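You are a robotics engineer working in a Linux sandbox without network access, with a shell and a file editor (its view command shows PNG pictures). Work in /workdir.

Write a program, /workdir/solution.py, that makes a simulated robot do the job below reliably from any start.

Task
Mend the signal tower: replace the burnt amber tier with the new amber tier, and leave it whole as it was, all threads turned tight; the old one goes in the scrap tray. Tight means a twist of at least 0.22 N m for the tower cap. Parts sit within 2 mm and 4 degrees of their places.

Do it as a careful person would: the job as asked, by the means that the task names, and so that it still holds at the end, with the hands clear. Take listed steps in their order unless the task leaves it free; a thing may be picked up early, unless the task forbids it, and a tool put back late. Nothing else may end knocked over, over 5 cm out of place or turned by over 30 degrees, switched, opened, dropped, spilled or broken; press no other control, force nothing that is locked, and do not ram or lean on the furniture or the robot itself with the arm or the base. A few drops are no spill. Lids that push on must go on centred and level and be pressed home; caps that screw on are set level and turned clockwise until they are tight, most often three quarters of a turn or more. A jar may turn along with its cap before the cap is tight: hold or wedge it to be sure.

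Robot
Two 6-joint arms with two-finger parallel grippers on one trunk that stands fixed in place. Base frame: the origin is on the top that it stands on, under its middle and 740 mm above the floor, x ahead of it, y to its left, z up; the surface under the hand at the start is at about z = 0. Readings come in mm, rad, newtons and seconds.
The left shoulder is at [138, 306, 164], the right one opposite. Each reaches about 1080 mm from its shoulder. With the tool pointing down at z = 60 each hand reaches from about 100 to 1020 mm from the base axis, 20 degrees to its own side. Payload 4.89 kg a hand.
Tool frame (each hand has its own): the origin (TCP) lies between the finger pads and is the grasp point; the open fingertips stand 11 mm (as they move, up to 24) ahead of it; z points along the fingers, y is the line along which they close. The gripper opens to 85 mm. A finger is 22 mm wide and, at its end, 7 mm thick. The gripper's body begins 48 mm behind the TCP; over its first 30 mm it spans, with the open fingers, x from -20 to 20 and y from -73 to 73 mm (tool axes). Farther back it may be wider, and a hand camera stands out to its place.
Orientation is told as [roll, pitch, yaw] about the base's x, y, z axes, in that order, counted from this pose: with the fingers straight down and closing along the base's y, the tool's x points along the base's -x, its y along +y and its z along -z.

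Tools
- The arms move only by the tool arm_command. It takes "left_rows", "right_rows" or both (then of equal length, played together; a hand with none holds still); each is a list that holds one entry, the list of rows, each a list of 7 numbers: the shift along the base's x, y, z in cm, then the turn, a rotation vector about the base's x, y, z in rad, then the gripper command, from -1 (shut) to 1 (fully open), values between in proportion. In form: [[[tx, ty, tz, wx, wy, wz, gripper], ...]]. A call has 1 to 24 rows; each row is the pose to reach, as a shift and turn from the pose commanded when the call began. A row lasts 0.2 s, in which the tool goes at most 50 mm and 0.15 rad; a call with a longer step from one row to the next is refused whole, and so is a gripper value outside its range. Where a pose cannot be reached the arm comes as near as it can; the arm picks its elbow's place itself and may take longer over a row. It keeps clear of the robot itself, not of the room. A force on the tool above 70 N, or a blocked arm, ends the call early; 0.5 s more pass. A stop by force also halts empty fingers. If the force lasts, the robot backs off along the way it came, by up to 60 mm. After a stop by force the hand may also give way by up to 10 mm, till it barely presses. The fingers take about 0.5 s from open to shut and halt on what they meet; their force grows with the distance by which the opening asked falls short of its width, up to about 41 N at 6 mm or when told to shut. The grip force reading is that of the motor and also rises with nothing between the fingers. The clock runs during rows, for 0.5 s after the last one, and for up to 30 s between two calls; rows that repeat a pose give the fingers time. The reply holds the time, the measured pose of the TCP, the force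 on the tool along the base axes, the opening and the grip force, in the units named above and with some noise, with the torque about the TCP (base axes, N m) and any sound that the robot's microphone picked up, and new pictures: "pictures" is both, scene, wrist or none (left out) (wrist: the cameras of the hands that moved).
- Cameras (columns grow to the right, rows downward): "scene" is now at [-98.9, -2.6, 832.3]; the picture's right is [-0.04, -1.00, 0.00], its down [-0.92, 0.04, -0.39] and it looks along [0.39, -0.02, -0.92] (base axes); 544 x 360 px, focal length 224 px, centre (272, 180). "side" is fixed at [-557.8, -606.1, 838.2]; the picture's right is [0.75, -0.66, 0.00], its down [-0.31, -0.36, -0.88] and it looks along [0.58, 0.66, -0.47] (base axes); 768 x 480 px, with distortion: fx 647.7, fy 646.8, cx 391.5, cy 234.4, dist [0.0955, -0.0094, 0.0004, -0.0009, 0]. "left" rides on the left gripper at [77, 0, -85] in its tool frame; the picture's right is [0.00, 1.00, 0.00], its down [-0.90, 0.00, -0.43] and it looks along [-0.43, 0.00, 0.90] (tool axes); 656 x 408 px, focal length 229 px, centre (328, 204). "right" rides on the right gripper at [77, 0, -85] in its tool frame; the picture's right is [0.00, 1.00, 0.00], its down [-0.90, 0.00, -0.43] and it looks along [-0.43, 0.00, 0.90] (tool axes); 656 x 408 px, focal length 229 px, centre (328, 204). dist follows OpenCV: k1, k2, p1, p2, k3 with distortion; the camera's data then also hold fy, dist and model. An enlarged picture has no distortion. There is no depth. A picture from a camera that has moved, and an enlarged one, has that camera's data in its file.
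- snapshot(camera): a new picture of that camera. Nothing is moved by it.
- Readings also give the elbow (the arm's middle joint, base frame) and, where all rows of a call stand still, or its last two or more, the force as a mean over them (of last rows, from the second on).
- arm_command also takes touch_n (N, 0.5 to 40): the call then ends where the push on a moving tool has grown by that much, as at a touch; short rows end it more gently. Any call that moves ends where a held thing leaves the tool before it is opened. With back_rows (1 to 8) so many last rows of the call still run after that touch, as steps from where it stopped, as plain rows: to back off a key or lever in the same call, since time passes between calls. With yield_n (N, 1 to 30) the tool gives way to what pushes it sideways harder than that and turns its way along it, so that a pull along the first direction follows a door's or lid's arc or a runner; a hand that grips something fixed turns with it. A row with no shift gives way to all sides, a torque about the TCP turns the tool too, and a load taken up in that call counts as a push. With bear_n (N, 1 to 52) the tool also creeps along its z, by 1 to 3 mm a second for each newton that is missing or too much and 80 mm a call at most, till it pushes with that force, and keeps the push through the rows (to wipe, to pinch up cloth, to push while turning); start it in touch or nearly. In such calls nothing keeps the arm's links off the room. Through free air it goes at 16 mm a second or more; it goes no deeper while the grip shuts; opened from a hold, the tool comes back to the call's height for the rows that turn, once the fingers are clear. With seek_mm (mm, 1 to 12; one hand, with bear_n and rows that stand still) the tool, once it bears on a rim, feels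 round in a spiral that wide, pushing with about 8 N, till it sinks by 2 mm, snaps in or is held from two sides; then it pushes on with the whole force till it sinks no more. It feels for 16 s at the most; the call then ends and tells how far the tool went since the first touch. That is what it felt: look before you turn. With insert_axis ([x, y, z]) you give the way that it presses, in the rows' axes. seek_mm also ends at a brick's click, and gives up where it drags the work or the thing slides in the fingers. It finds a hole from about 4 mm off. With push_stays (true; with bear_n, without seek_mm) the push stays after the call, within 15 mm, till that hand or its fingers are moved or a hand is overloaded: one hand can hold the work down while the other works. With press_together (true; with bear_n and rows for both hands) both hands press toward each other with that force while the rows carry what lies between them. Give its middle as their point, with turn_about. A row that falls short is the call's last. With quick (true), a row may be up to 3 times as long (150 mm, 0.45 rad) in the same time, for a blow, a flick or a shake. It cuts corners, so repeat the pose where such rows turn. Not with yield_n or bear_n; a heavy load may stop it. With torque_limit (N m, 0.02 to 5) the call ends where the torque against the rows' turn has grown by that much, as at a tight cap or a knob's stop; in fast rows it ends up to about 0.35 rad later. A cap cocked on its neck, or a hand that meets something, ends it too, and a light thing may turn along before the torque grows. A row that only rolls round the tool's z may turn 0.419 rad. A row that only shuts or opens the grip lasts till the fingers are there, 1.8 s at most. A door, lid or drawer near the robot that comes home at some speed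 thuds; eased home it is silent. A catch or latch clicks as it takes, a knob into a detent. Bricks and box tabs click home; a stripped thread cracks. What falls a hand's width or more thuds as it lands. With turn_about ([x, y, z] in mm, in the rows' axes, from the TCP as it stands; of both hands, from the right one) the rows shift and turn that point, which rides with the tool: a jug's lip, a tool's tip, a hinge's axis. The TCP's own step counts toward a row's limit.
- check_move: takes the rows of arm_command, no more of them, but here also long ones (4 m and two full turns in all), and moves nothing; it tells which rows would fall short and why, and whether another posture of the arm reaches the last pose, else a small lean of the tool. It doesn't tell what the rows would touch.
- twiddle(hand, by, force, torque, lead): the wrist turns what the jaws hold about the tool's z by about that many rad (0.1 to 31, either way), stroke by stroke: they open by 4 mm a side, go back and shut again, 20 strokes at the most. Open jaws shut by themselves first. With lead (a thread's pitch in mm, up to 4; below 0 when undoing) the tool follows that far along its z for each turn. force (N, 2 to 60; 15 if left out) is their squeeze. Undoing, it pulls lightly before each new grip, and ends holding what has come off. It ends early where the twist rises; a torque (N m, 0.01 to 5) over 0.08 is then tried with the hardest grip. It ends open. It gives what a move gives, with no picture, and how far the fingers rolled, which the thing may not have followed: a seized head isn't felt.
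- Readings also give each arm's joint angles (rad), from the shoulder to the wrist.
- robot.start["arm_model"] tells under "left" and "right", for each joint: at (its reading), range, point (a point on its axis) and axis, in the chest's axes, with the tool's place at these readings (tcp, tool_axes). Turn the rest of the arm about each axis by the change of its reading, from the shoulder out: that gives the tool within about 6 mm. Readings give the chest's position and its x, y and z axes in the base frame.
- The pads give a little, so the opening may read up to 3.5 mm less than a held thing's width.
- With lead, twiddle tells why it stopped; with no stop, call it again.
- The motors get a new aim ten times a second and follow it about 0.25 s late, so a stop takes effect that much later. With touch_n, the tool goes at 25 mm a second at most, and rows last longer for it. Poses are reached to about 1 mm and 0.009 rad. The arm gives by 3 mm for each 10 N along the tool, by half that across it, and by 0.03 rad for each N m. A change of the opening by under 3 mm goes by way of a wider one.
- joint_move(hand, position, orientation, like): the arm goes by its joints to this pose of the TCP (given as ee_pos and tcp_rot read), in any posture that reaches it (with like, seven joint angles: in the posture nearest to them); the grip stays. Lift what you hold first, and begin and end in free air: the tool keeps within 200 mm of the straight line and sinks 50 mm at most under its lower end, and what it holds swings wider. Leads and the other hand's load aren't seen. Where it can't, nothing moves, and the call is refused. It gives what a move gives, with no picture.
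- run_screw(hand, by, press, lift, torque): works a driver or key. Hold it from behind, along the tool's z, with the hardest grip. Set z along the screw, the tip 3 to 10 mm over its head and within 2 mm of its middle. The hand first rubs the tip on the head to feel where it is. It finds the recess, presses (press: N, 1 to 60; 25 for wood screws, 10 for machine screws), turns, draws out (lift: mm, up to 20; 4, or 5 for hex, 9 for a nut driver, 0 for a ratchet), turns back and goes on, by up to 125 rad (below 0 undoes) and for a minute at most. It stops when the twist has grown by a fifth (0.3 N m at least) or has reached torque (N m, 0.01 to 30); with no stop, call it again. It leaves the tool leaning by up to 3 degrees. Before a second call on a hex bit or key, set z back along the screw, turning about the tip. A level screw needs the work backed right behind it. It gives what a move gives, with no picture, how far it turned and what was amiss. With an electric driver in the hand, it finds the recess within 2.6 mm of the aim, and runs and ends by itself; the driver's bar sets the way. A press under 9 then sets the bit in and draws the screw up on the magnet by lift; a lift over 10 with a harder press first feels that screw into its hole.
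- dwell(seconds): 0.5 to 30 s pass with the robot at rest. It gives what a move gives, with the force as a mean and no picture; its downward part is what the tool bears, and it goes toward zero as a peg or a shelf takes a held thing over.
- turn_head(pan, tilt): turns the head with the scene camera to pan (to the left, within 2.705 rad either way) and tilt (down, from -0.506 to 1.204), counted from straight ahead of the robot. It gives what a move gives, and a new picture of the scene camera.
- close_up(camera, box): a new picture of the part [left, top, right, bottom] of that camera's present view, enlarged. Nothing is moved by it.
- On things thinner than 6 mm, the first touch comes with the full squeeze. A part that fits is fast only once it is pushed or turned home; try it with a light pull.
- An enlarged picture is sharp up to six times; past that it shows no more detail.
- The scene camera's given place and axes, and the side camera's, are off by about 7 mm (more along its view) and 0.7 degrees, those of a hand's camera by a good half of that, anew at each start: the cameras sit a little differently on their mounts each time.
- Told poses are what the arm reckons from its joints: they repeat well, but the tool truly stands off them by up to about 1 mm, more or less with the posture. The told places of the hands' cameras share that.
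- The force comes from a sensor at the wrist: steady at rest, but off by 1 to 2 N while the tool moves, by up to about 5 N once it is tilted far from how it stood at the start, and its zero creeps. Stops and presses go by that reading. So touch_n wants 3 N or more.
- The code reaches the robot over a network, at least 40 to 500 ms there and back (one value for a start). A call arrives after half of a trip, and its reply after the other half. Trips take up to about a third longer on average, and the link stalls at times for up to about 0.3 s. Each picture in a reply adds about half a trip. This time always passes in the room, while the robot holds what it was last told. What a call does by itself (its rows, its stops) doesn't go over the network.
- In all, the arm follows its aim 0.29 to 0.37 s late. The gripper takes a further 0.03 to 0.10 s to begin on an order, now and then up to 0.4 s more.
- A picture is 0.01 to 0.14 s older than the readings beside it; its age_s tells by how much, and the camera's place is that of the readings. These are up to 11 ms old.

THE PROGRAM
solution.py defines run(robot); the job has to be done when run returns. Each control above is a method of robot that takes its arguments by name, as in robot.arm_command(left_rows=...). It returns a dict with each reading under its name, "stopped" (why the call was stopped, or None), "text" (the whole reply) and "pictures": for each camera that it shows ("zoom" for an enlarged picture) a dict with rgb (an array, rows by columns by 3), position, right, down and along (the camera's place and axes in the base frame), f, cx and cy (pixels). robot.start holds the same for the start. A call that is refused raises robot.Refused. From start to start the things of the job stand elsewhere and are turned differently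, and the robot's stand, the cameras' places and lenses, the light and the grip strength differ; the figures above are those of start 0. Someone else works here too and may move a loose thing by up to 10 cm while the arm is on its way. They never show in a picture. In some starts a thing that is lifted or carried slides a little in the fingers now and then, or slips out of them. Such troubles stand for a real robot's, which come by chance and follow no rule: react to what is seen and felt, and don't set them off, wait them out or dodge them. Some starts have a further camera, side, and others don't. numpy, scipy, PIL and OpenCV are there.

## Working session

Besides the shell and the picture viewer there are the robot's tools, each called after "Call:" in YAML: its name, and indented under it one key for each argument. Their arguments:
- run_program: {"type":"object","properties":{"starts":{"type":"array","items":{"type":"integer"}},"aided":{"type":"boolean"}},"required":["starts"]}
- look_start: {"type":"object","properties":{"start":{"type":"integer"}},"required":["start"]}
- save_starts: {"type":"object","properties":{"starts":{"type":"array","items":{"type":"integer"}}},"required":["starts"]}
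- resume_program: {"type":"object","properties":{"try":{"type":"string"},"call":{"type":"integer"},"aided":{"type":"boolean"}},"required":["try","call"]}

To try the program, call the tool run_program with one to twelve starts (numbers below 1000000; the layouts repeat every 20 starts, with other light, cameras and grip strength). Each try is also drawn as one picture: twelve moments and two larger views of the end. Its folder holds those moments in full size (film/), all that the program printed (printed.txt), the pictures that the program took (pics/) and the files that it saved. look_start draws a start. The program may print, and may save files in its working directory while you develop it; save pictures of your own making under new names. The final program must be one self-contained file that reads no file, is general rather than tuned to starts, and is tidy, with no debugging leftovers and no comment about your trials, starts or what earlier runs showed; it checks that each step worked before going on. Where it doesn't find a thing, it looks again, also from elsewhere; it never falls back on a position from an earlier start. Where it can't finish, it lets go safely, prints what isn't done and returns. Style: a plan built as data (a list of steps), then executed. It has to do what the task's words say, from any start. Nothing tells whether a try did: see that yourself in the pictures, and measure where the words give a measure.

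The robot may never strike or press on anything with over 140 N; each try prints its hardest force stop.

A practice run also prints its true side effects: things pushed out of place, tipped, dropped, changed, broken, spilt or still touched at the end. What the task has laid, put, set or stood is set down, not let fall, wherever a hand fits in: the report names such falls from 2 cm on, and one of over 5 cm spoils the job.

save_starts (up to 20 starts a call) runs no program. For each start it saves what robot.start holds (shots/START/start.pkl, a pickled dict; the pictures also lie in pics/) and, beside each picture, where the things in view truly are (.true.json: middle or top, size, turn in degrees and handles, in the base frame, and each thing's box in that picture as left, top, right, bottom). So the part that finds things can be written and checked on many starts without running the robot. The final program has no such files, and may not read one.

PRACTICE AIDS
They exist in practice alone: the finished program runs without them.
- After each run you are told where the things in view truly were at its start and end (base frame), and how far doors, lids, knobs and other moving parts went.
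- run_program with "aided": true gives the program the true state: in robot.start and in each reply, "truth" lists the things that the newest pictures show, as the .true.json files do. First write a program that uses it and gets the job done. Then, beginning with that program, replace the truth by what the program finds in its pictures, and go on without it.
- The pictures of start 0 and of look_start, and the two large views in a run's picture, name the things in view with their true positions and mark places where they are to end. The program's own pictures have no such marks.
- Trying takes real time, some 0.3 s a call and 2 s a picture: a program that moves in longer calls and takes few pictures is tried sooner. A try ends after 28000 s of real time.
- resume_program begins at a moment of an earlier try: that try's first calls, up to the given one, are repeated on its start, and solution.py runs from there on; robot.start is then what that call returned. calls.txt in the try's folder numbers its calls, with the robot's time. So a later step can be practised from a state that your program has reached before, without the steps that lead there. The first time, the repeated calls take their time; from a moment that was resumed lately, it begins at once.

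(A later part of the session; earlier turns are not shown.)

```bash
cd /workdir && ls && wc -l core.py && sed -n 1,420p core.py
```

```text
chk.py
col.py
core.py
core_v1.py
exp.py
geo.py
inject.py
lay.py
lib0.py
mont.py
pics
pl.sh
runs
shots
solution.py
start0
t_fit.py
t_model.py
t_survey.py
tail.py
v
1112 core.py
"""Mend the signal tower: swap the burnt amber tier for the new one.

The tiers are stacked on a fixed rod and held down by a cap that screws onto its tip.
The right arm does the work, guided by its hand camera; the left arm only makes room.
Lengths are in mm and angles in rad, in the base frame.
"""
from dataclasses import dataclass, field

import cv2
import numpy as np
from scipy.spatial.transform import Rotation

PLAN = [
    ("make_room",),
    ("survey",),
    ("measure_tower",),
    ("transfer", "cap", "lay_aside"),
    ("transfer", "red tier", "lay_aside"),
    ("transfer", "burnt tier", "scrap"),
    ("transfer", "new tier", "stack"),
    ("transfer", "red tier", "stack"),
    ("transfer", "cap", "screw_on"),
    ("inspect",),
]

UP = np.array([0.0, 0.0, 1.0])

# The tower and the tray.
ROD_TOP = 156.0
FLANGE_RADIUS = 42.0
PITCH = 1.0
THREAD_LENGTH = 3.0
TWIST = 0.33
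TRAY_SIZE = np.array([150.0, 120.0])
TRAY_FLOOR = 4.0
TRAY_RIM = 35.0

# The hand.
FULL_GAP = 85.0
OPEN_GAP = 72.0
FINGER_REACH = 20.0
PALM = 48.0
WRIST_OFFSET = 133.0
WRIST_RANGE = 2.85
LEANS = (0.96, 0.96 - np.pi / 2)
CRUISE = 218.0
HIGH = 380.0

ATTEMPTS = 6


class Trouble(Exception):
    """Something went other than planned; the step may be tried again."""


class Unfinished(Exception):
    """The job cannot be carried on."""


@dataclass(frozen=True)
class Shape:
    """A round part. A profile lists (radius, height over the part's middle)."""
    height: float
    radius: float
    profile: tuple
    grip_height: float


TIER = Shape(42.0, 24.8, ((23.9, -15.0), (24.8, -14.7), (24.8, 20.5), (23.6, 21.0)), 24.0)
CAP = Shape(16.0, 24.85, ((24.5, -8.0), (24.85, 4.6), (21.6, 8.0)), 14.5)
RECESS_MOUTH = ((18.25, 19.8),)
RECESS_FLOOR = ((18.9, 13.8),)
SPIGOT = ((18.2, -15.0), (18.2, -20.0), (17.5, -21.0))


@dataclass
class Part:
    """A part, the height of its middle in the tower, and what is known of where it is."""
    name: str
    shape: Shape
    colour: str
    seat: float
    place: str = "tower"
    burnt: bool = False
    centre: np.ndarray = None
    axis: np.ndarray = field(default_factory=UP.copy)


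@dataclass
class Match:
    """A part's pose as fitted to a picture, how well the areas agree, and the edge points that fit."""
    centre: np.ndarray
    axis: np.ndarray
    overlap: float
    edges: np.ndarray


@dataclass
class Tray:
    centre: np.ndarray
    heading: float

    def distance(self, xy):
        """How far points lie outside the rim; negative inside it."""
        local = (np.asarray(xy) - self.centre) @ turn(self.heading)[:2, :2]
        return (np.abs(local) - TRAY_SIZE / 2).max(-1)


def turn(yaw, lean=0.0):
    return Rotation.from_euler("xyz", [0.0, lean, yaw]).as_matrix()


def heading_of(vector):
    return float(np.arctan2(vector[1], vector[0]))


def nearest_angle(angle, to):
    return to + (angle - to + np.pi) % (2 * np.pi) - np.pi


def at(xy, z):
    return np.array([xy[0], xy[1], z], float)


def apart(a, b):
    """The level distance between points."""
    return np.linalg.norm(np.asarray(a)[..., :2] - np.asarray(b)[..., :2], axis=-1)


def circle(count):
    angles = np.linspace(0, 2 * np.pi, count, endpoint=False)
    return np.stack([np.cos(angles), np.sin(angles)], 1)


def disc(radius):
    size = 2 * max(1, int(radius)) + 1
    return cv2.getStructuringElement(cv2.MORPH_ELLIPSE, (size, size))


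# ---------------------------------------------------------------- pictures

class Picture:
    """A picture with its camera. Colours are judged against the table's wood."""

    def __init__(self, data, wood=None, mount_error=np.zeros(6)):
        self.rgb = np.asarray(data["rgb"])
        self.f = data["f"]
        self.middle = np.array([data["cx"], data["cy"]]) - 0.5
        self.told_origin = np.array(data["position"], float)
        self.told_axes = Rotation.from_matrix(np.array([data["right"], data["down"], data["along"]]).T).as_matrix()
        self.correct(mount_error)
        self.smooth = cv2.GaussianBlur(self.rgb.astype(np.float32), (0, 0), 0.8)
        red, green, blue = np.moveaxis(np.log(self.smooth + 10), 2, 0)
        tones = np.dstack([red - green, green - blue, self.smooth.mean(2)])
        self.wood = self.find_wood(tones, wood)
        self.masks = self.classify(tones[..., 0] - self.wood[0], tones[..., 1] - self.wood[1], tones[..., 2] / self.wood[2])

    def correct(self, mount_error):
        self.origin = self.told_origin + self.told_axes @ mount_error[:3]
        self.axes = self.told_axes @ Rotation.from_rotvec(mount_error[3:]).as_matrix()

    def find_wood(self, tones, guess):
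        if guess is None:
            ahead = np.mgrid[100:600:10, -400:400:10, 0:1].reshape(3, -1).T
            samples = self.sample(tones, ahead)
            warmth = samples[:, 0] + samples[:, 1]
            samples = samples[(warmth > 0.25) & (warmth < 0.8) & (samples[:, 2] > 50)]
            guess = np.median(samples, 0) if len(samples) else np.array([0.12, 0.28, 130.0])
        samples = tones[::3, ::3].reshape(-1, 3)
        samples = samples[(np.abs(samples[:, :2] - guess[:2]).max(1) < 0.07) & (samples[:, 2] > 0.6 * guess[2])]
        return np.median(samples, 0) if len(samples) > 300 else guess

    @staticmethod
    def classify(redness, yellowness, light):
        warmth = redness + yellowness
        amber = (warmth > 0.27) & (yellowness > 0.7 * redness) & (redness > 0.06 + 0.08 * yellowness)
        red = (redness > 0.3) & (yellowness <= 0.7 * redness)
        green = (redness < -0.35) & (yellowness > -0.15)
        table = (np.abs(redness) < 0.1) & (np.abs(warmth) < 0.15) & (light > 0.45)
        black = (light < 0.52) & ~(amber | red | green | table)
        return {"amber": amber, "red": red, "green": green, "table": table, "black": black}

    def depth(self, points):
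        return (points - self.origin) @ self.axes[:, 2]

    def project(self, points):
        local = (points - self.origin) @ self.axes
        return local[..., :2] / np.maximum(local[..., 2:], 1.0) * self.f + self.middle

    def ground(self, pixels, z):
        """The points at height z that are seen at these pixels."""
        slopes = (np.asarray(pixels, float) - self.middle) / self.f
        rays = slopes @ self.axes[:, :2].T + self.axes[:, 2]
        return self.origin + rays * (z - self.origin[2]) / np.minimum(rays[..., 2:], -1e-3)

    def sample(self, image, points):
        """The image's values where these points appear; 0 outside the picture."""
        column, row = np.moveaxis(np.round(self.project(points)).astype(int), -1, 0)
        inside = (column >= 0) & (column < image.shape[1]) & (row >= 0) & (row < image.shape[0])
        values = image[row * inside, column * inside]
        values[~inside] = 0
        return values

    def scale(self, point):
        """Pixels per mm at a point."""
        return self.f / max(self.depth(point), 1.0)

    def region(self, colour):
        """The area of a colour, with narrow streaks of glare closed."""
        return cv2.morphologyEx(self.masks[colour].astype(np.uint8), cv2.MORPH_CLOSE, disc(3))

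    def edges(self, colour):
        """Points on the border of a colour's area, each moved to where the picture changes fastest."""
        region = self.region(colour)
        borders = [b[::2, 0] for b in cv2.findContours(region, cv2.RETR_LIST, cv2.CHAIN_APPROX_NONE)[0] if len(b) > 50]
        points = np.vstack(borders + [np.zeros((0, 2), int)])
        points = points[((points > 4) & (points < np.array(region.shape[::-1]) - 5)).all(1)]
        if not len(points):
            return points.astype(float)
        soft = cv2.GaussianBlur(region.astype(np.float32), (0, 0), 2)
        normals = -np.dstack([cv2.Sobel(soft, -1, 1, 0), cv2.Sobel(soft, -1, 0, 1)])[points[:, 1], points[:, 0]]
        normals /= np.linalg.norm(normals, axis=1, keepdims=True) + 1e-9
        steps = np.arange(-3.0, 4.1, 0.5)
        lines = (points[:, None] + steps[:, None] * normals[:, None]).astype(np.float32)
        change = np.linalg.norm(np.diff(cv2.remap(self.smooth, lines, None, cv2.INTER_LINEAR), axis=1), axis=2)
        weight = np.maximum(change - 0.6 * change.max(1, keepdims=True), 0) + 1e-9
        return points + (weight @ (steps[1:] - 0.25) / weight.sum(1))[:, None] * normals


# ---------------------------------------------------------------- fitting parts to pictures

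AROUND = circle(72)
BEARINGS = circle(240)


def frame_about(axis):
    """Two directions square to an axis, as rows."""
    first = np.cross(axis, UP if abs(axis[2]) < 0.7 else [0.0, 1.0, 0.0])
    first /= np.linalg.norm(first)
    return np.array([first, np.cross(axis, first)])


def outlines(picture, shape, centre, axis):
    """The pixels that span a part's body, and the sets whose common area is the black seen within it."""
    ring = AROUND @ frame_about(axis)

    def span(profile):
        return picture.project(np.vstack([centre + z * axis + r * ring for r, z in profile]))

    facing = (picture.origin - centre) @ axis
    if shape is TIER and facing > TIER.height / 2:
        return span(shape.profile), [span(RECESS_MOUTH), span(RECESS_FLOOR)], []
    if shape is TIER and facing < SPIGOT[0][1]:
        return span(shape.profile), [span(SPIGOT)], [span(SPIGOT)]
    return span(shape.profile), [], [span(SPIGOT)] if shape is TIER else []


def edge_gaps(picture, shape, centre, axis, points):
    """The signed distance in pixels from points to the border of the part's coloured area."""
    body, within, _ = outlines(picture, shape, centre, axis)
    reach = points @ BEARINGS.T

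    def outside(pixels):
        return (reach - (pixels @ BEARINGS.T).max(0)).max(1)

    if not within:
        return outside(body)
    return np.maximum(outside(body), -np.max([outside(pixels) for pixels in within], 0))


def draw(picture, shape, centre, axis):
    """Masks of the part's coloured area and of its whole area."""
    def fill(pixels):
        hull = cv2.convexHull(np.round(np.clip(pixels, -4000, 4000)).astype(np.int32))
        return cv2.fillConvexPoly(np.zeros(picture.rgb.shape[:2], np.uint8), hull, 1)

    body, within, beside = outlines(picture, shape, centre, axis)
    body = fill(body)
    coloured = body & ~np.min([fill(pixels) for pixels in within], 0) if within else body
    return coloured, np.max([body] + [fill(pixels) for pixels in beside], 0)


def solve(residuals, spread, tolerances):
    """Robust Gauss-Newton from zero. Spread is each unknown's likely size; those of 0 stay fixed."""
    basis = np.diag(np.asarray(spread, float))[np.asarray(spread) > 0]
    x = np.zeros(len(basis))
    for tolerance in tolerances:
        gaps = residuals(x @ basis)
        slopes = np.array([(residuals((x + step) @ basis) - gaps) / 0.005 for step in 0.005 * np.eye(len(x))])
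        weighted = slopes * 0.1 / (tolerance * (1 + (gaps / tolerance) ** 2)) ** 2
        x -= np.linalg.solve(weighted @ slopes.T + np.eye(len(x)), weighted @ gaps + x)
    return x @ basis


def slide_onto(picture, part, centre, axis, reach):
    """Shifts a guess level, by up to reach, to where the part's area best covers its colour."""
    shrink = 3
    scale = picture.scale(centre)
    coloured, whole = draw(picture, part.shape, centre, axis)
    pattern = 2.0 * coloured - cv2.dilate(whole, disc(4 * scale))
    seen = picture.region(part.colour) - 0.5
    pattern, seen = (cv2.resize(image.astype(np.float32), None, fx=1 / shrink, fy=1 / shrink, interpolation=cv2.INTER_AREA)
                     for image in (pattern, seen))
    pad = int(reach * scale / shrink) + 1
    score = cv2.matchTemplate(np.pad(seen, pad, constant_values=-0.2), pattern, cv2.TM_CCORR)
    shift = (np.array(cv2.minMaxLoc(score)[3]) - pad) * shrink
    return picture.ground(picture.project(centre) + shift, centre[2])


def fit_part(picture, part, centre, axis, reach, spread, frame=np.eye(3)):
    """Fits a part to a picture. Spread gives the likely shifts along and turns about the frame's axes."""
    shape = part.shape
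    start = slide_onto(picture, part, centre, axis, reach)
    points = picture.edges(part.colour)
    points = points[np.abs(edge_gaps(picture, shape, start, axis, points)) < 8 * picture.scale(start)]

    def pose(x):
        return start + frame @ x[:3], Rotation.from_rotvec(frame @ x[3:]).apply(axis)

    def gaps(x):
        return edge_gaps(picture, shape, *pose(x), points)

    x = solve(gaps, spread, (10, 8, 6, 4, 3, 2, 2, 1.5, 1.5, 1.5))
    coloured, whole = draw(picture, shape, *pose(x))
    near = cv2.dilate(whole, disc(7 * picture.scale(start)))
    seen = picture.region(part.colour) & near
    agreeing, either = coloured & seen, coloured | seen
    if shape is TIER:
        black = picture.masks["black"]
        agreeing, either = agreeing | (whole & ~coloured & black), either | whole | (near & black)
    return Match(*pose(x), agreeing.sum() / max(either.sum(), 1), points[np.abs(gaps(x)) < 2])


def support(picture, part, match):
    """The length of border that agrees with a match, in turns round the part."""
    return 2 * len(match.edges) / (2 * np.pi * part.shape.radius * picture.scale(match.centre))


def resting_height(shape, axis):
    return shape.height / 2 if abs(axis[2]) > 0.7 else shape.radius


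def shows_hole(picture, match):
    """Whether the cap's upper face has the threaded hole."""
    face = match.centre + UP * CAP.height / 2
    grey = picture.smooth.mean(2)
    hole, rest = (np.mean([picture.sample(grey, face + r * AROUND @ frame_about(UP)) for r in radii])
                  for radii in ((0.5, 1.0, 2.0), (9.0, 11.0, 13.0)))
    return hole < 0.65 * rest


def shows_burns(picture, match):
    """Whether the side of a tier has dark patches."""
    normals = AROUND @ frame_about(match.axis)
    view = picture.origin - match.centre
    view -= (view @ match.axis) * match.axis
    normals = normals[normals @ view > TIER.radius + 0.3 * np.linalg.norm(view)]
    if not len(normals):
        return False
    wall = np.vstack([match.centre + TIER.radius * normals + z * match.axis for z in range(-7, 16, 2)])
    light = picture.sample(picture.smooth[..., 0], wall)
    return np.mean(light < 0.55 * np.percentile(light, 75)) > 0.05


def recognise(picture, part, xy):
    """The pose of a loose part near a place, whichever way up it rests, or None."""
    def attempt(axis, spread):
        return fit_part(picture, part, at(xy, resting_height(part.shape, axis)), axis, 45, spread)

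    standing = (5, 5, 1.5, 0, 0, 0)
    matches = [attempt(UP, standing), attempt(-UP, standing)]
    if max(match.overlap for match in matches) < 0.93:
        matches += [attempt(at(heading, 0), (5, 5, 1.5, 0, 0, 0.4)) for heading in circle(10)]
    best = max(matches, key=lambda match: match.overlap)
    if best.overlap < 0.7 or support(picture, part, best) < 0.4:
        return None
    if part.shape is CAP and abs(best.axis[2]) > 0.7:
        best = matches[1] if shows_hole(picture, matches[1]) else matches[0]
    if part.colour == "amber" and shows_burns(picture, best) != part.burnt:
        return None
    return best


# ---------------------------------------------------------------- finding things in wide pictures

def blobs(picture, mask, z):
    """The outlines of a mask's patches, laid on height z, each with the share of table round it."""
    for border in cv2.findContours(mask.astype(np.uint8), cv2.RETR_LIST, cv2.CHAIN_APPROX_NONE)[0]:
        if len(border) > 12 and cv2.contourArea(border, True) < 0:
            points = picture.ground(border[:, 0], z)
            middle, size, degrees = cv2.minAreaRect(points[:, :2].astype(np.float32))
            outward = points - at(middle, z)
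            outward /= np.linalg.norm(outward, axis=1, keepdims=True) + 1e-9
            table = picture.sample(picture.masks["table"], points + 20 * outward).mean()
            yield np.array(middle), np.array(size), np.radians(degrees), table


def spot_parts(picture, part, tray):
    """Places on the table or in the tray where a loose part of this colour seems to lie."""
    return [middle for middle, size, _, table in blobs(picture, picture.masks[part.colour], part.shape.height / 2)
            if 32 < size.max() < 110 and size.min() > 12 and (table > 0.3 or tray and tray.distance(middle) < 0)]


def spot_tray(picture):
    mask = ~(picture.masks["table"] | picture.masks["amber"] | picture.masks["red"])
    mask = cv2.morphologyEx(mask.astype(np.uint8), cv2.MORPH_OPEN, disc(1))
    for middle, size, heading, table in blobs(picture, mask, TRAY_RIM):
        excess = np.sort(size)[::-1] - TRAY_SIZE
        if table > 0.6 and excess.min() > -15 and excess.max() < 35:
            return Tray(middle, heading + (np.pi / 2 if size[1] > size[0] else 0))
    return None


def spot_tower(picture):
    """The place on the table over which green, red and black are stacked as in the tower, or None."""
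    feet = np.mgrid[0:700:4, -500:600:4, 0:1].reshape(3, -1).T.astype(float)
    toward = at(picture.origin, 0) - feet
    toward /= np.linalg.norm(toward, axis=1, keepdims=True) + 1e-9
    sideways = np.cross(toward, UP)
```

```bash
cd /workdir && sed -n 420,820p core.py
```

```text
    def share(colour, *offsets):
        soft = cv2.GaussianBlur(picture.masks[colour].astype(np.float32), (0, 0), 1)
        return np.mean([picture.sample(soft, feet + offset) for offset in offsets], 0)

    def band(z):
        return [22 * toward + side * sideways + z * UP for side in (-10, 0, 10)]

    score = (share("green", *band(58)) * share("red", *band(130)) * share("black", 164 * UP, 32 * toward)
             * share("table", 65 * toward, 65 * sideways, -65 * sideways))
    return feet[score.argmax(), :2] if score.max() > 0.15 else None


class TableMap:
    """Where the table is bare or holds only things whose places are kept track of."""
    CELL = 5.0
    CORNER = np.array([-200.0, -900.0])

    def __init__(self):
        self.cells = np.moveaxis(np.mgrid[0:230, 0:380], 0, -1) * self.CELL + self.CORNER
        self.bare = np.zeros(self.cells.shape[:2], bool)
        self.distances = np.zeros(self.bare.shape)

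    def mark(self, bare):
        self.bare |= bare
        cleaned = cv2.morphologyEx(self.bare.astype(np.uint8), cv2.MORPH_CLOSE, disc(2))
        free, taken = (cv2.distanceTransform(mask, cv2.DIST_L2, 5) for mask in (cleaned, 1 - cleaned))
        self.distances = (free - taken) * self.CELL

    def add(self, picture):
        self.mark(picture.sample(picture.masks["table"], np.dstack([self.cells, np.zeros(self.bare.shape)])))

    def room(self, xy):
        """The distance to the nearest place that is not known to be bare; negative within such a place."""
        index = np.round((np.asarray(xy)[..., :2] - self.CORNER) / self.CELL).astype(int)
        index = np.clip(index, 0, np.array(self.bare.shape) - 1)
        return self.distances[index[..., 0], index[..., 1]]


# ---------------------------------------------------------------- the hand

class Hand:
    """One arm. Its pose is the TCP's place, a yaw about the vertical and a lean about the jaws' line."""

    def __init__(self, robot, side):
        self.robot = robot
        self.side = side
        self.base = np.array(robot.start["arm_model"][side]["point"][0][:2])
        self.gap = FULL_GAP
        self.holding = 0.0
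        self.update(robot.start)
        self.aim, self.aim_turn = self.position, self.rotation

    def update(self, reply):
        self.reply = reply
        self.position = np.array(self.read("ee_pos"), float)
        self.rotation = Rotation.from_euler("xyz", self.read("tcp_rot"))
        joints = self.read("joint angles")
        self.lean = self.read("tcp_rot")[1]
        self.yaw = nearest_angle(self.read("tcp_rot")[2], joints[0] - joints[-1] if self.side == "right" else 0.0)

    def read(self, name):
        return self.reply[f"{self.side}_{name}"]

    def natural_yaw(self, xy):
        """The yaw at a place with the last joint in the middle of its range."""
        return heading_of(xy[:2] - self.base) - np.arcsin(min(1.0, WRIST_OFFSET / apart(xy, self.base)))

    def reachable_yaw(self, xy, yaw):
        natural = self.natural_yaw(xy)
        return float(np.clip(nearest_angle(yaw, natural), natural - WRIST_RANGE, natural + WRIST_RANGE))

    def play(self, poses, **options):
        """Plays (place, yaw, lean) rows. Tells whether the call was stopped."""
        grip = 2 * self.gap / FULL_GAP - 1
        turns = [Rotation.from_matrix(turn(yaw, lean)) for _, yaw, lean in poses]
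        rows = [[*((place - self.aim) / 10).tolist(), *(rotation * self.aim_turn.inv()).as_rotvec().tolist(), grip]
                for (place, _, _), rotation in zip(poses, turns)]
        self.update(self.robot.arm_command(**{f"{self.side}_rows": [rows]}, **options))
        stopped = bool(self.reply["stopped"])
        arrived = not stopped and np.linalg.norm(self.position - poses[-1][0]) < 4 \
            and (self.rotation * turns[-1].inv()).magnitude() < 0.04
        if arrived:
            # The reading is noisy, so the record of the commanded pose follows it only in part.
            self.aim = 0.7 * poses[-1][0] + 0.3 * self.position
            self.aim_turn = Rotation.concatenate([turns[-1], self.rotation]).mean([0.7, 0.3])
        else:
            self.aim, self.aim_turn = self.position, self.rotation
        self.check_hold()
        if not arrived and not (stopped and options):
            raise Trouble(self.reply["stopped"] or "the arm could not reach its aim")
        return stopped

    def check_hold(self):
        if self.holding and (self.read("finger_gap") < self.holding - 12 or "left the" in (self.reply["stopped"] or "")):
            self.holding = 0.0
            raise Trouble("the part slipped out of the fingers")

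    def move(self, place, yaw=None, lean=None, step=40.0, touch=None):
        """Moves in a straight line, by step mm a row. With touch (N), tells whether it ended on one."""
        start = np.r_[self.aim, self.yaw, self.lean]
        end = np.r_[place, self.yaw if yaw is None else yaw, self.lean if lean is None else lean]
        change = end - start
        count = int(np.ceil(max(np.linalg.norm(change[:3]) / step, np.linalg.norm(change[3:]) / 0.12, 1)))
        states = [start + change * k / count for k in range(1, count + 1)] + [end]
        options = {"touch_n": touch} if touch else {}
        for chunk in np.array_split(np.array(states), int(np.ceil(len(states) / 24))):
            if self.play([(state[:3], state[3], state[4]) for state in chunk], **options):
                return True
        return False

    def stand(self, rows, **options):
        grip = 2 * self.gap / FULL_GAP - 1
        self.update(self.robot.arm_command(**{f"{self.side}_rows": [[[0.0] * 6 + [grip]] * rows]}, **options))

    def open(self, gap=OPEN_GAP):
        """Opens the fingers; a held part is first eased off, so that it is not flicked away."""
        if self.holding:
            self.gap, self.holding = min(self.holding + 6, gap), 0.0
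            self.stand(2)
        if gap != self.gap:
            self.gap = gap
            self.stand(2)

    def close_on(self, width):
        self.gap = 0.0
        self.stand(3)
        if abs(self.read("finger_gap") - width) > 5:
            self.open(FULL_GAP)
            raise Trouble("the fingers did not close on the part")
        self.holding = width

    def seek(self):
        """Bears down gently and feels round for the way in."""
        self.stand(4, bear_n=8, seek_mm=4)
        self.aim, self.aim_turn = self.position, self.rotation
        self.check_hold()

    def twiddle(self, by, **options):
        """Turns what lies between the fingers along its thread until the robot stops. Returns the reason, if any."""
        for _ in range(3):
            self.update(self.robot.twiddle(hand=self.side, by=by, force=35, lead=float(np.copysign(PITCH, by)), **options))
            self.aim, self.aim_turn = self.position, self.rotation
            self.gap = 0.0 if self.read("finger_force") > 5 else min(self.read("finger_gap"), FULL_GAP)
            reason = self.reply["text"].partition("stopped:")[2]
            if reason:
                break
        return reason


# ---------------------------------------------------------------- the job

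FINGERS = np.array([[x, side * y] for x in (-12, 12) for y in (36, 48, 60) for side in (-1, 1)], float)
BODY = np.array([[x, y] for x in (-22, 22) for y in (-74, -40, 0, 40, 74)]
                + [[x, y] for x in (35, -60, -105) for y in (-25, 25)], float)


class Job:
    def __init__(self, robot):
        self.robot = robot
        self.hand = Hand(robot, "right")
        self.parts = {part.name: part for part in (
            Part("cap", CAP, "black", 156.0),
            Part("red tier", TIER, "red", 127.0),
            Part("burnt tier", TIER, "amber", 91.0, burnt=True),
            Part("new tier", TIER, "amber", 91.0, place="lost"))}
        self.held = None
        self.offset = np.zeros(3)
        self.tower = None
        self.tray = None
        self.map = TableMap()
        self.mount_error = np.zeros(6)
        self.first = Picture(robot.start["pictures"]["right"])
        self.wood = None
        self.mount = (self.hand.rotation.inv().apply(self.first.origin - self.hand.position),
                      self.hand.rotation.inv().as_matrix() @ self.first.axes)

    # ---- looking

    def look(self):
        """A wide picture from the hand."""
        picture = Picture(self.robot.snapshot(camera="right")["pictures"]["right"], self.wood, self.mount_error)
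        self.map.add(picture)
        return picture

    def look_from_head(self):
        picture = Picture(self.robot.turn_head(pan=0.05, tilt=1.15)["pictures"]["scene"])
        self.map.add(picture)
        return picture

    def look_closely(self, point, size):
        """An enlarged picture from the hand that is size mm high at a point."""
        rotation = self.hand.rotation.as_matrix()
        local = (point - self.hand.position - rotation @ self.mount[0]) @ rotation @ self.mount[1]
        limits = np.array(self.first.rgb.shape[1::-1])
        box = limits * np.clip(size * self.first.f / local[2] / limits[1], 1 / 6, 1)
        corner = np.clip(local[:2] / local[2] * self.first.f + self.first.middle - box / 2, 0, limits - box)
        reply = self.robot.close_up(camera="right", box=[int(v) for v in (*corner, *(corner + box))])
        return Picture(reply["pictures"]["zoom"], self.wood, self.mount_error)

    def look_around(self):
        """Wide pictures of the table from one place after another."""
        middle = self.tower if self.tower is not None else np.array([280.0, 50.0])
        for shift, yaw in (((0, 0), 0.0), (None, None), ((150, -200), 0.0), ((-50, 130), 1.6), ((0, -120), 3.0),
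                           ((220, 200), 0.0), ((200, -330), -1.2)):
            if shift is None:
                yield self.look_from_head()
            else:
                self.travel(at(middle + shift, HIGH), self.hand.reachable_yaw(middle + shift, yaw))
                yield self.look()

    def loose_candidates(self, picture, part):
        """Places where a part seems to lie, leaving out the tower and the other parts."""
        others = [other.centre for other in self.parts.values() if other is not part and other.place == "table"]
        column = picture.project(np.array([at(self.tower, z) for z in range(0, 170, 10)]))
        places = []
        for xy in spot_parts(picture, part, self.tray):
            point = at(xy, part.shape.height / 2)
            in_tower = np.linalg.norm(column - picture.project(point), axis=1).min() < 22 * picture.scale(point)
            if not in_tower and all(apart(xy, other) > 25 for other in others) \
                    and 200 < apart(xy, self.hand.base) < 950 and self.map.room(xy) > -45:
                places.append(xy)
        return sorted(places, key=lambda xy: apart(xy, self.tower if part.centre is None else part.centre))

    def on_tower(self, part):
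        """The pose of a part that is topmost on the tower, or None."""
        self.travel(at(self.tower, max(part.seat + 60, 190)), self.clear_view())
        seat = at(self.tower, part.seat)
        picture = self.look_closely(seat + 10 * UP, 95)
        match = fit_part(picture, part, seat, UP, 8, (1, 1, 5, 0.03, 0.03, 0))
        found = match.overlap > 0.55 and support(picture, part, match) > 0.55 and apart(match.centre, seat) < 4
        return match if found else None

    def is_seated(self, part):
        match = self.on_tower(part)
        return match is not None and abs(match.centre[2] - part.seat) < (2 if part.shape is CAP else 3) and match.axis[2] > np.cos(0.06)

    def sight(self, part, xy):
        """Hovers over a loose part until it lies still beneath the hand. Tells whether it is there."""
        part.place, part.axis = "lost", UP
        for _ in range(5):
            yaw = self.hand.yaw if apart(xy, self.hand.position) < 30 and self.hand.position[2] < 150 \
                else self.best_yaw(xy, np.arange(0, 2 * np.pi, np.pi / 12))
            self.travel(at(xy, 100), yaw)
            match = recognise(self.look_closely(at(xy, 25), 130), part, xy)
            if match is None:
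                return False
            steady = apart(match.centre, xy) < (12 if abs(match.axis[2]) > 0.7 else 3)
            xy, part.centre, part.axis = match.centre[:2], match.centre, match.axis
            if steady:
                part.place = "table"
                return True
        return False

    def locate(self, part):
        """Finds a part that is not in the hand: where it was last known, on the tower, or anywhere on the table."""
        self.hand.open()
        if part.place == "table" and self.sight(part, part.centre[:2]):
            return
        if part.centre is not None and apart(part.centre, self.tower) < 30 and self.on_tower(part):
            part.place = "tower"
            return
        part.place = "lost"
        for picture in self.look_around():
            for xy in self.loose_candidates(picture, part)[:3]:
                if self.sight(part, xy):
                    return
        raise Trouble(f"the {part.name} is nowhere to be seen")

    def measure_hold(self, part):
        """Measures how the held part sits between the fingers. Returns how far it leans."""
        hand = self.hand
        guess = hand.position + hand.rotation.apply(self.offset)
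        picture = self.look_closely(guess + UP * part.shape.height / 4, 85)
        match = max((fit_part(picture, part, guess + rise * UP, UP, 14, (5, 1, 5, 0, 0.1, 0), turn(hand.yaw))
                     for rise in (0, -6, 6, -12)), key=lambda match: len(match.edges))
        if match.overlap < 0.55 or support(picture, part, match) < 0.35:
            raise Trouble(f"the {part.name} does not sit properly between the fingers")
        self.offset = hand.rotation.inv().apply(match.centre - hand.position)
        axis = hand.rotation.inv().apply(match.axis)
        return float(np.arctan2(axis[0], axis[2]))

    # ---- room for the hand

    def room_above(self, xy):
        """The distance to anything tall."""
        return np.minimum(self.map.room(xy), apart(xy, self.tower) - CAP.radius)

    def room_below(self, xy, tray=True):
        """The distance to anything at all; parts that are being handled do not count."""
        room = np.minimum(self.map.room(xy), apart(xy, self.tower) - FLANGE_RADIUS)
        if tray:
            room = np.minimum(room, self.tray.distance(xy))
        else:
            room = np.minimum(room, np.abs(self.tray.distance(xy)))
        for part in self.parts.values():
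            if part.place == "table":
                room = np.minimum(room, apart(xy, part.centre) - part.shape.radius)
        return room

    def clearance(self, xy, yaw):
        axes = turn(yaw)[:2, :2].T
        return min(self.room_below(xy + FINGERS @ axes, tray=False).min(), self.room_above(xy + BODY @ axes).min())

    def best_yaw(self, xy, options):
        """Of the given yaws, the one that leaves the open hand most room at a place."""
        natural = self.hand.natural_yaw(xy)
        yaws = [yaw for yaw in (nearest_angle(option, natural) for option in options) if abs(yaw - natural) <= WRIST_RANGE]
        return max(yaws, key=lambda yaw: min(self.clearance(xy, yaw), 25) - abs(yaw))

    def clear_view(self):
        """The yaw at which the hand's camera sees the top of the tower against bare table."""
        def room(yaw):
            return self.room_below(self.tower + np.outer(np.arange(100, 280, 20), turn(yaw)[:2, 0])).min()

        yaws = self.hand.natural_yaw(self.tower) + np.linspace(-WRIST_RANGE, WRIST_RANGE, 39)
        return max(yaws, key=lambda yaw: min(room(yaw), 40) - 10 * abs(yaw))

    def free_spot(self):
        """A bare place near the tower with room for the hand."""
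        cells = self.map.cells.reshape(-1, 2)
        reach = apart(cells, self.hand.base)
        cells = cells[(reach > 330) & (reach < 680) & (cells[:, 0] > 200)]
        room = np.minimum(self.room_below(cells) - 85, self.room_above(cells) - 110)
        return cells[np.argmax(10 * np.minimum(room, 0) - apart(cells, self.tower))]

    def leaning_cost(self, xy, yaw):
        """How much is in the way of a hand that leans both ways along a heading."""
        def lane(back, ahead):
            points = np.mgrid[back:ahead + 1:35, -80:81:40].reshape(2, -1).T @ turn(yaw)[:2, :2].T
            return np.asarray(xy)[..., None, :] + points

        reach = apart(xy, self.hand.base)
        outward = (np.asarray(xy) - self.hand.base) @ turn(yaw)[:2, 0] / reach
        return (3 * np.maximum(15 - self.room_below(lane(-150, 130)), 0).sum(-1)
                + np.maximum(20 - self.room_above(lane(-200, 290)), 0).sum(-1)
                + 1e4 * ((reach < 460) | (reach > 760) | (outward < -0.1)))

    def leaning_spot(self):
        """The place and heading with most room to lean the hand, and its cost."""
        cells = self.map.cells[::4, ::4].reshape(-1, 2)
        cells = cells[self.room_below(cells) > 60]
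        if not len(cells):
            raise Unfinished("there is no room to turn a part over")
        yaws = np.arange(-np.pi, np.pi, np.pi / 12)
        costs = np.array([np.max([self.leaning_cost(cells + shift, yaw + swing) for shift, swing in
                                  (((25, 0), 0.1), ((-25, 0), -0.1), ((0, 25), 0.1), ((0, -25), -0.1))], 0) for yaw in yaws])
        row, column = np.unravel_index(np.argmin(costs + 0.2 * apart(cells, self.tower)), costs.shape)
        return cells[column], yaws[row], costs[row, column]

    # ---- moving

    def travel(self, place, yaw, lean=0.0):
        """Goes up, across and down to a pose, keeping over or clear of what stands on the table."""
        hand = self.hand
        if apart(place, hand.position) > 30 or abs(yaw - hand.yaw) > 0.3 or abs(lean - hand.lean) > 0.3:
            stops = [hand.aim[:2], place[:2]]
            height = max(CRUISE, place[2], hand.aim[2] if place[2] >= CRUISE else 0)
            if self.tower is not None:
                if self.tightest(stops) < min(70, self.map.room(np.array(stops)).min() - 15):
                    stops.insert(1, self.tower)
                if self.tightest(stops) < 0:
                    height = HIGH
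            if hand.aim[2] < height - 5:
                hand.move(at(hand.aim, height), step=30)
            for stop in stops[1:]:
                hand.move(at(stop, height), yaw, lean, step=30 if hand.holding else 45)
        tight = place[2] < 160 and apart(place, self.tower) > 10 and self.room_above(place[:2] + BODY @ turn(yaw)[:2, :2].T).min() < 10
        if np.linalg.norm(place - hand.aim) > 0.8 or abs(yaw - hand.yaw) + abs(lean - hand.lean) > 0.02:
            if hand.move(place, yaw, lean, step=5 if tight else 35, touch=5 if tight else None):
                raise Trouble("the hand met something on its way down")

    def tightest(self, stops):
        return min(self.map.room(np.linspace(a, b, 40)).min() for a, b in zip(stops, stops[1:]))

    def grasp(self, part, place, yaw, lean=0.0, width=None):
        """Lowers the open hand round a part and takes hold of it."""
        hand = self.hand
        self.travel(at(place, max(place[2] + 30, min(hand.aim[2], place[2] + 70))), yaw, lean)
        if hand.move(place, yaw, lean, step=5, touch=5) and hand.position[2] > place[2] + 4:
            raise Trouble(f"the fingers met something over the {part.name}")
        hand.close_on(width or 2 * part.shape.radius)
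        self.take_hold(part)

    def take_hold(self, part):
        self.held, part.place = part, "hand"
        self.offset = self.hand.rotation.inv().apply(part.centre - self.hand.position) * [1, 0, 1]

    def let_go(self, place):
        part, self.held = self.held, None
        part.centre, part.place = self.hand.position + self.hand.rotation.apply(self.offset), place
        self.hand.open()

    def set_down(self, centre, yaw, lean=0.0):
        """Lowers the held part until it rests with its middle near a point, and lets go."""
        hand = self.hand
        rest = centre - turn(yaw, lean) @ self.offset
        self.travel(at(rest, min(rest[2] + 65, max(hand.aim[2], rest[2] + 20))), yaw, lean)
        touched = hand.move(rest + 12 * UP, yaw, lean, step=5, touch=5) \
            or hand.move(rest - 14 * UP, yaw, lean, step=1.2, touch=4)
        if not touched or hand.position[2] > rest[2] + 14:
```

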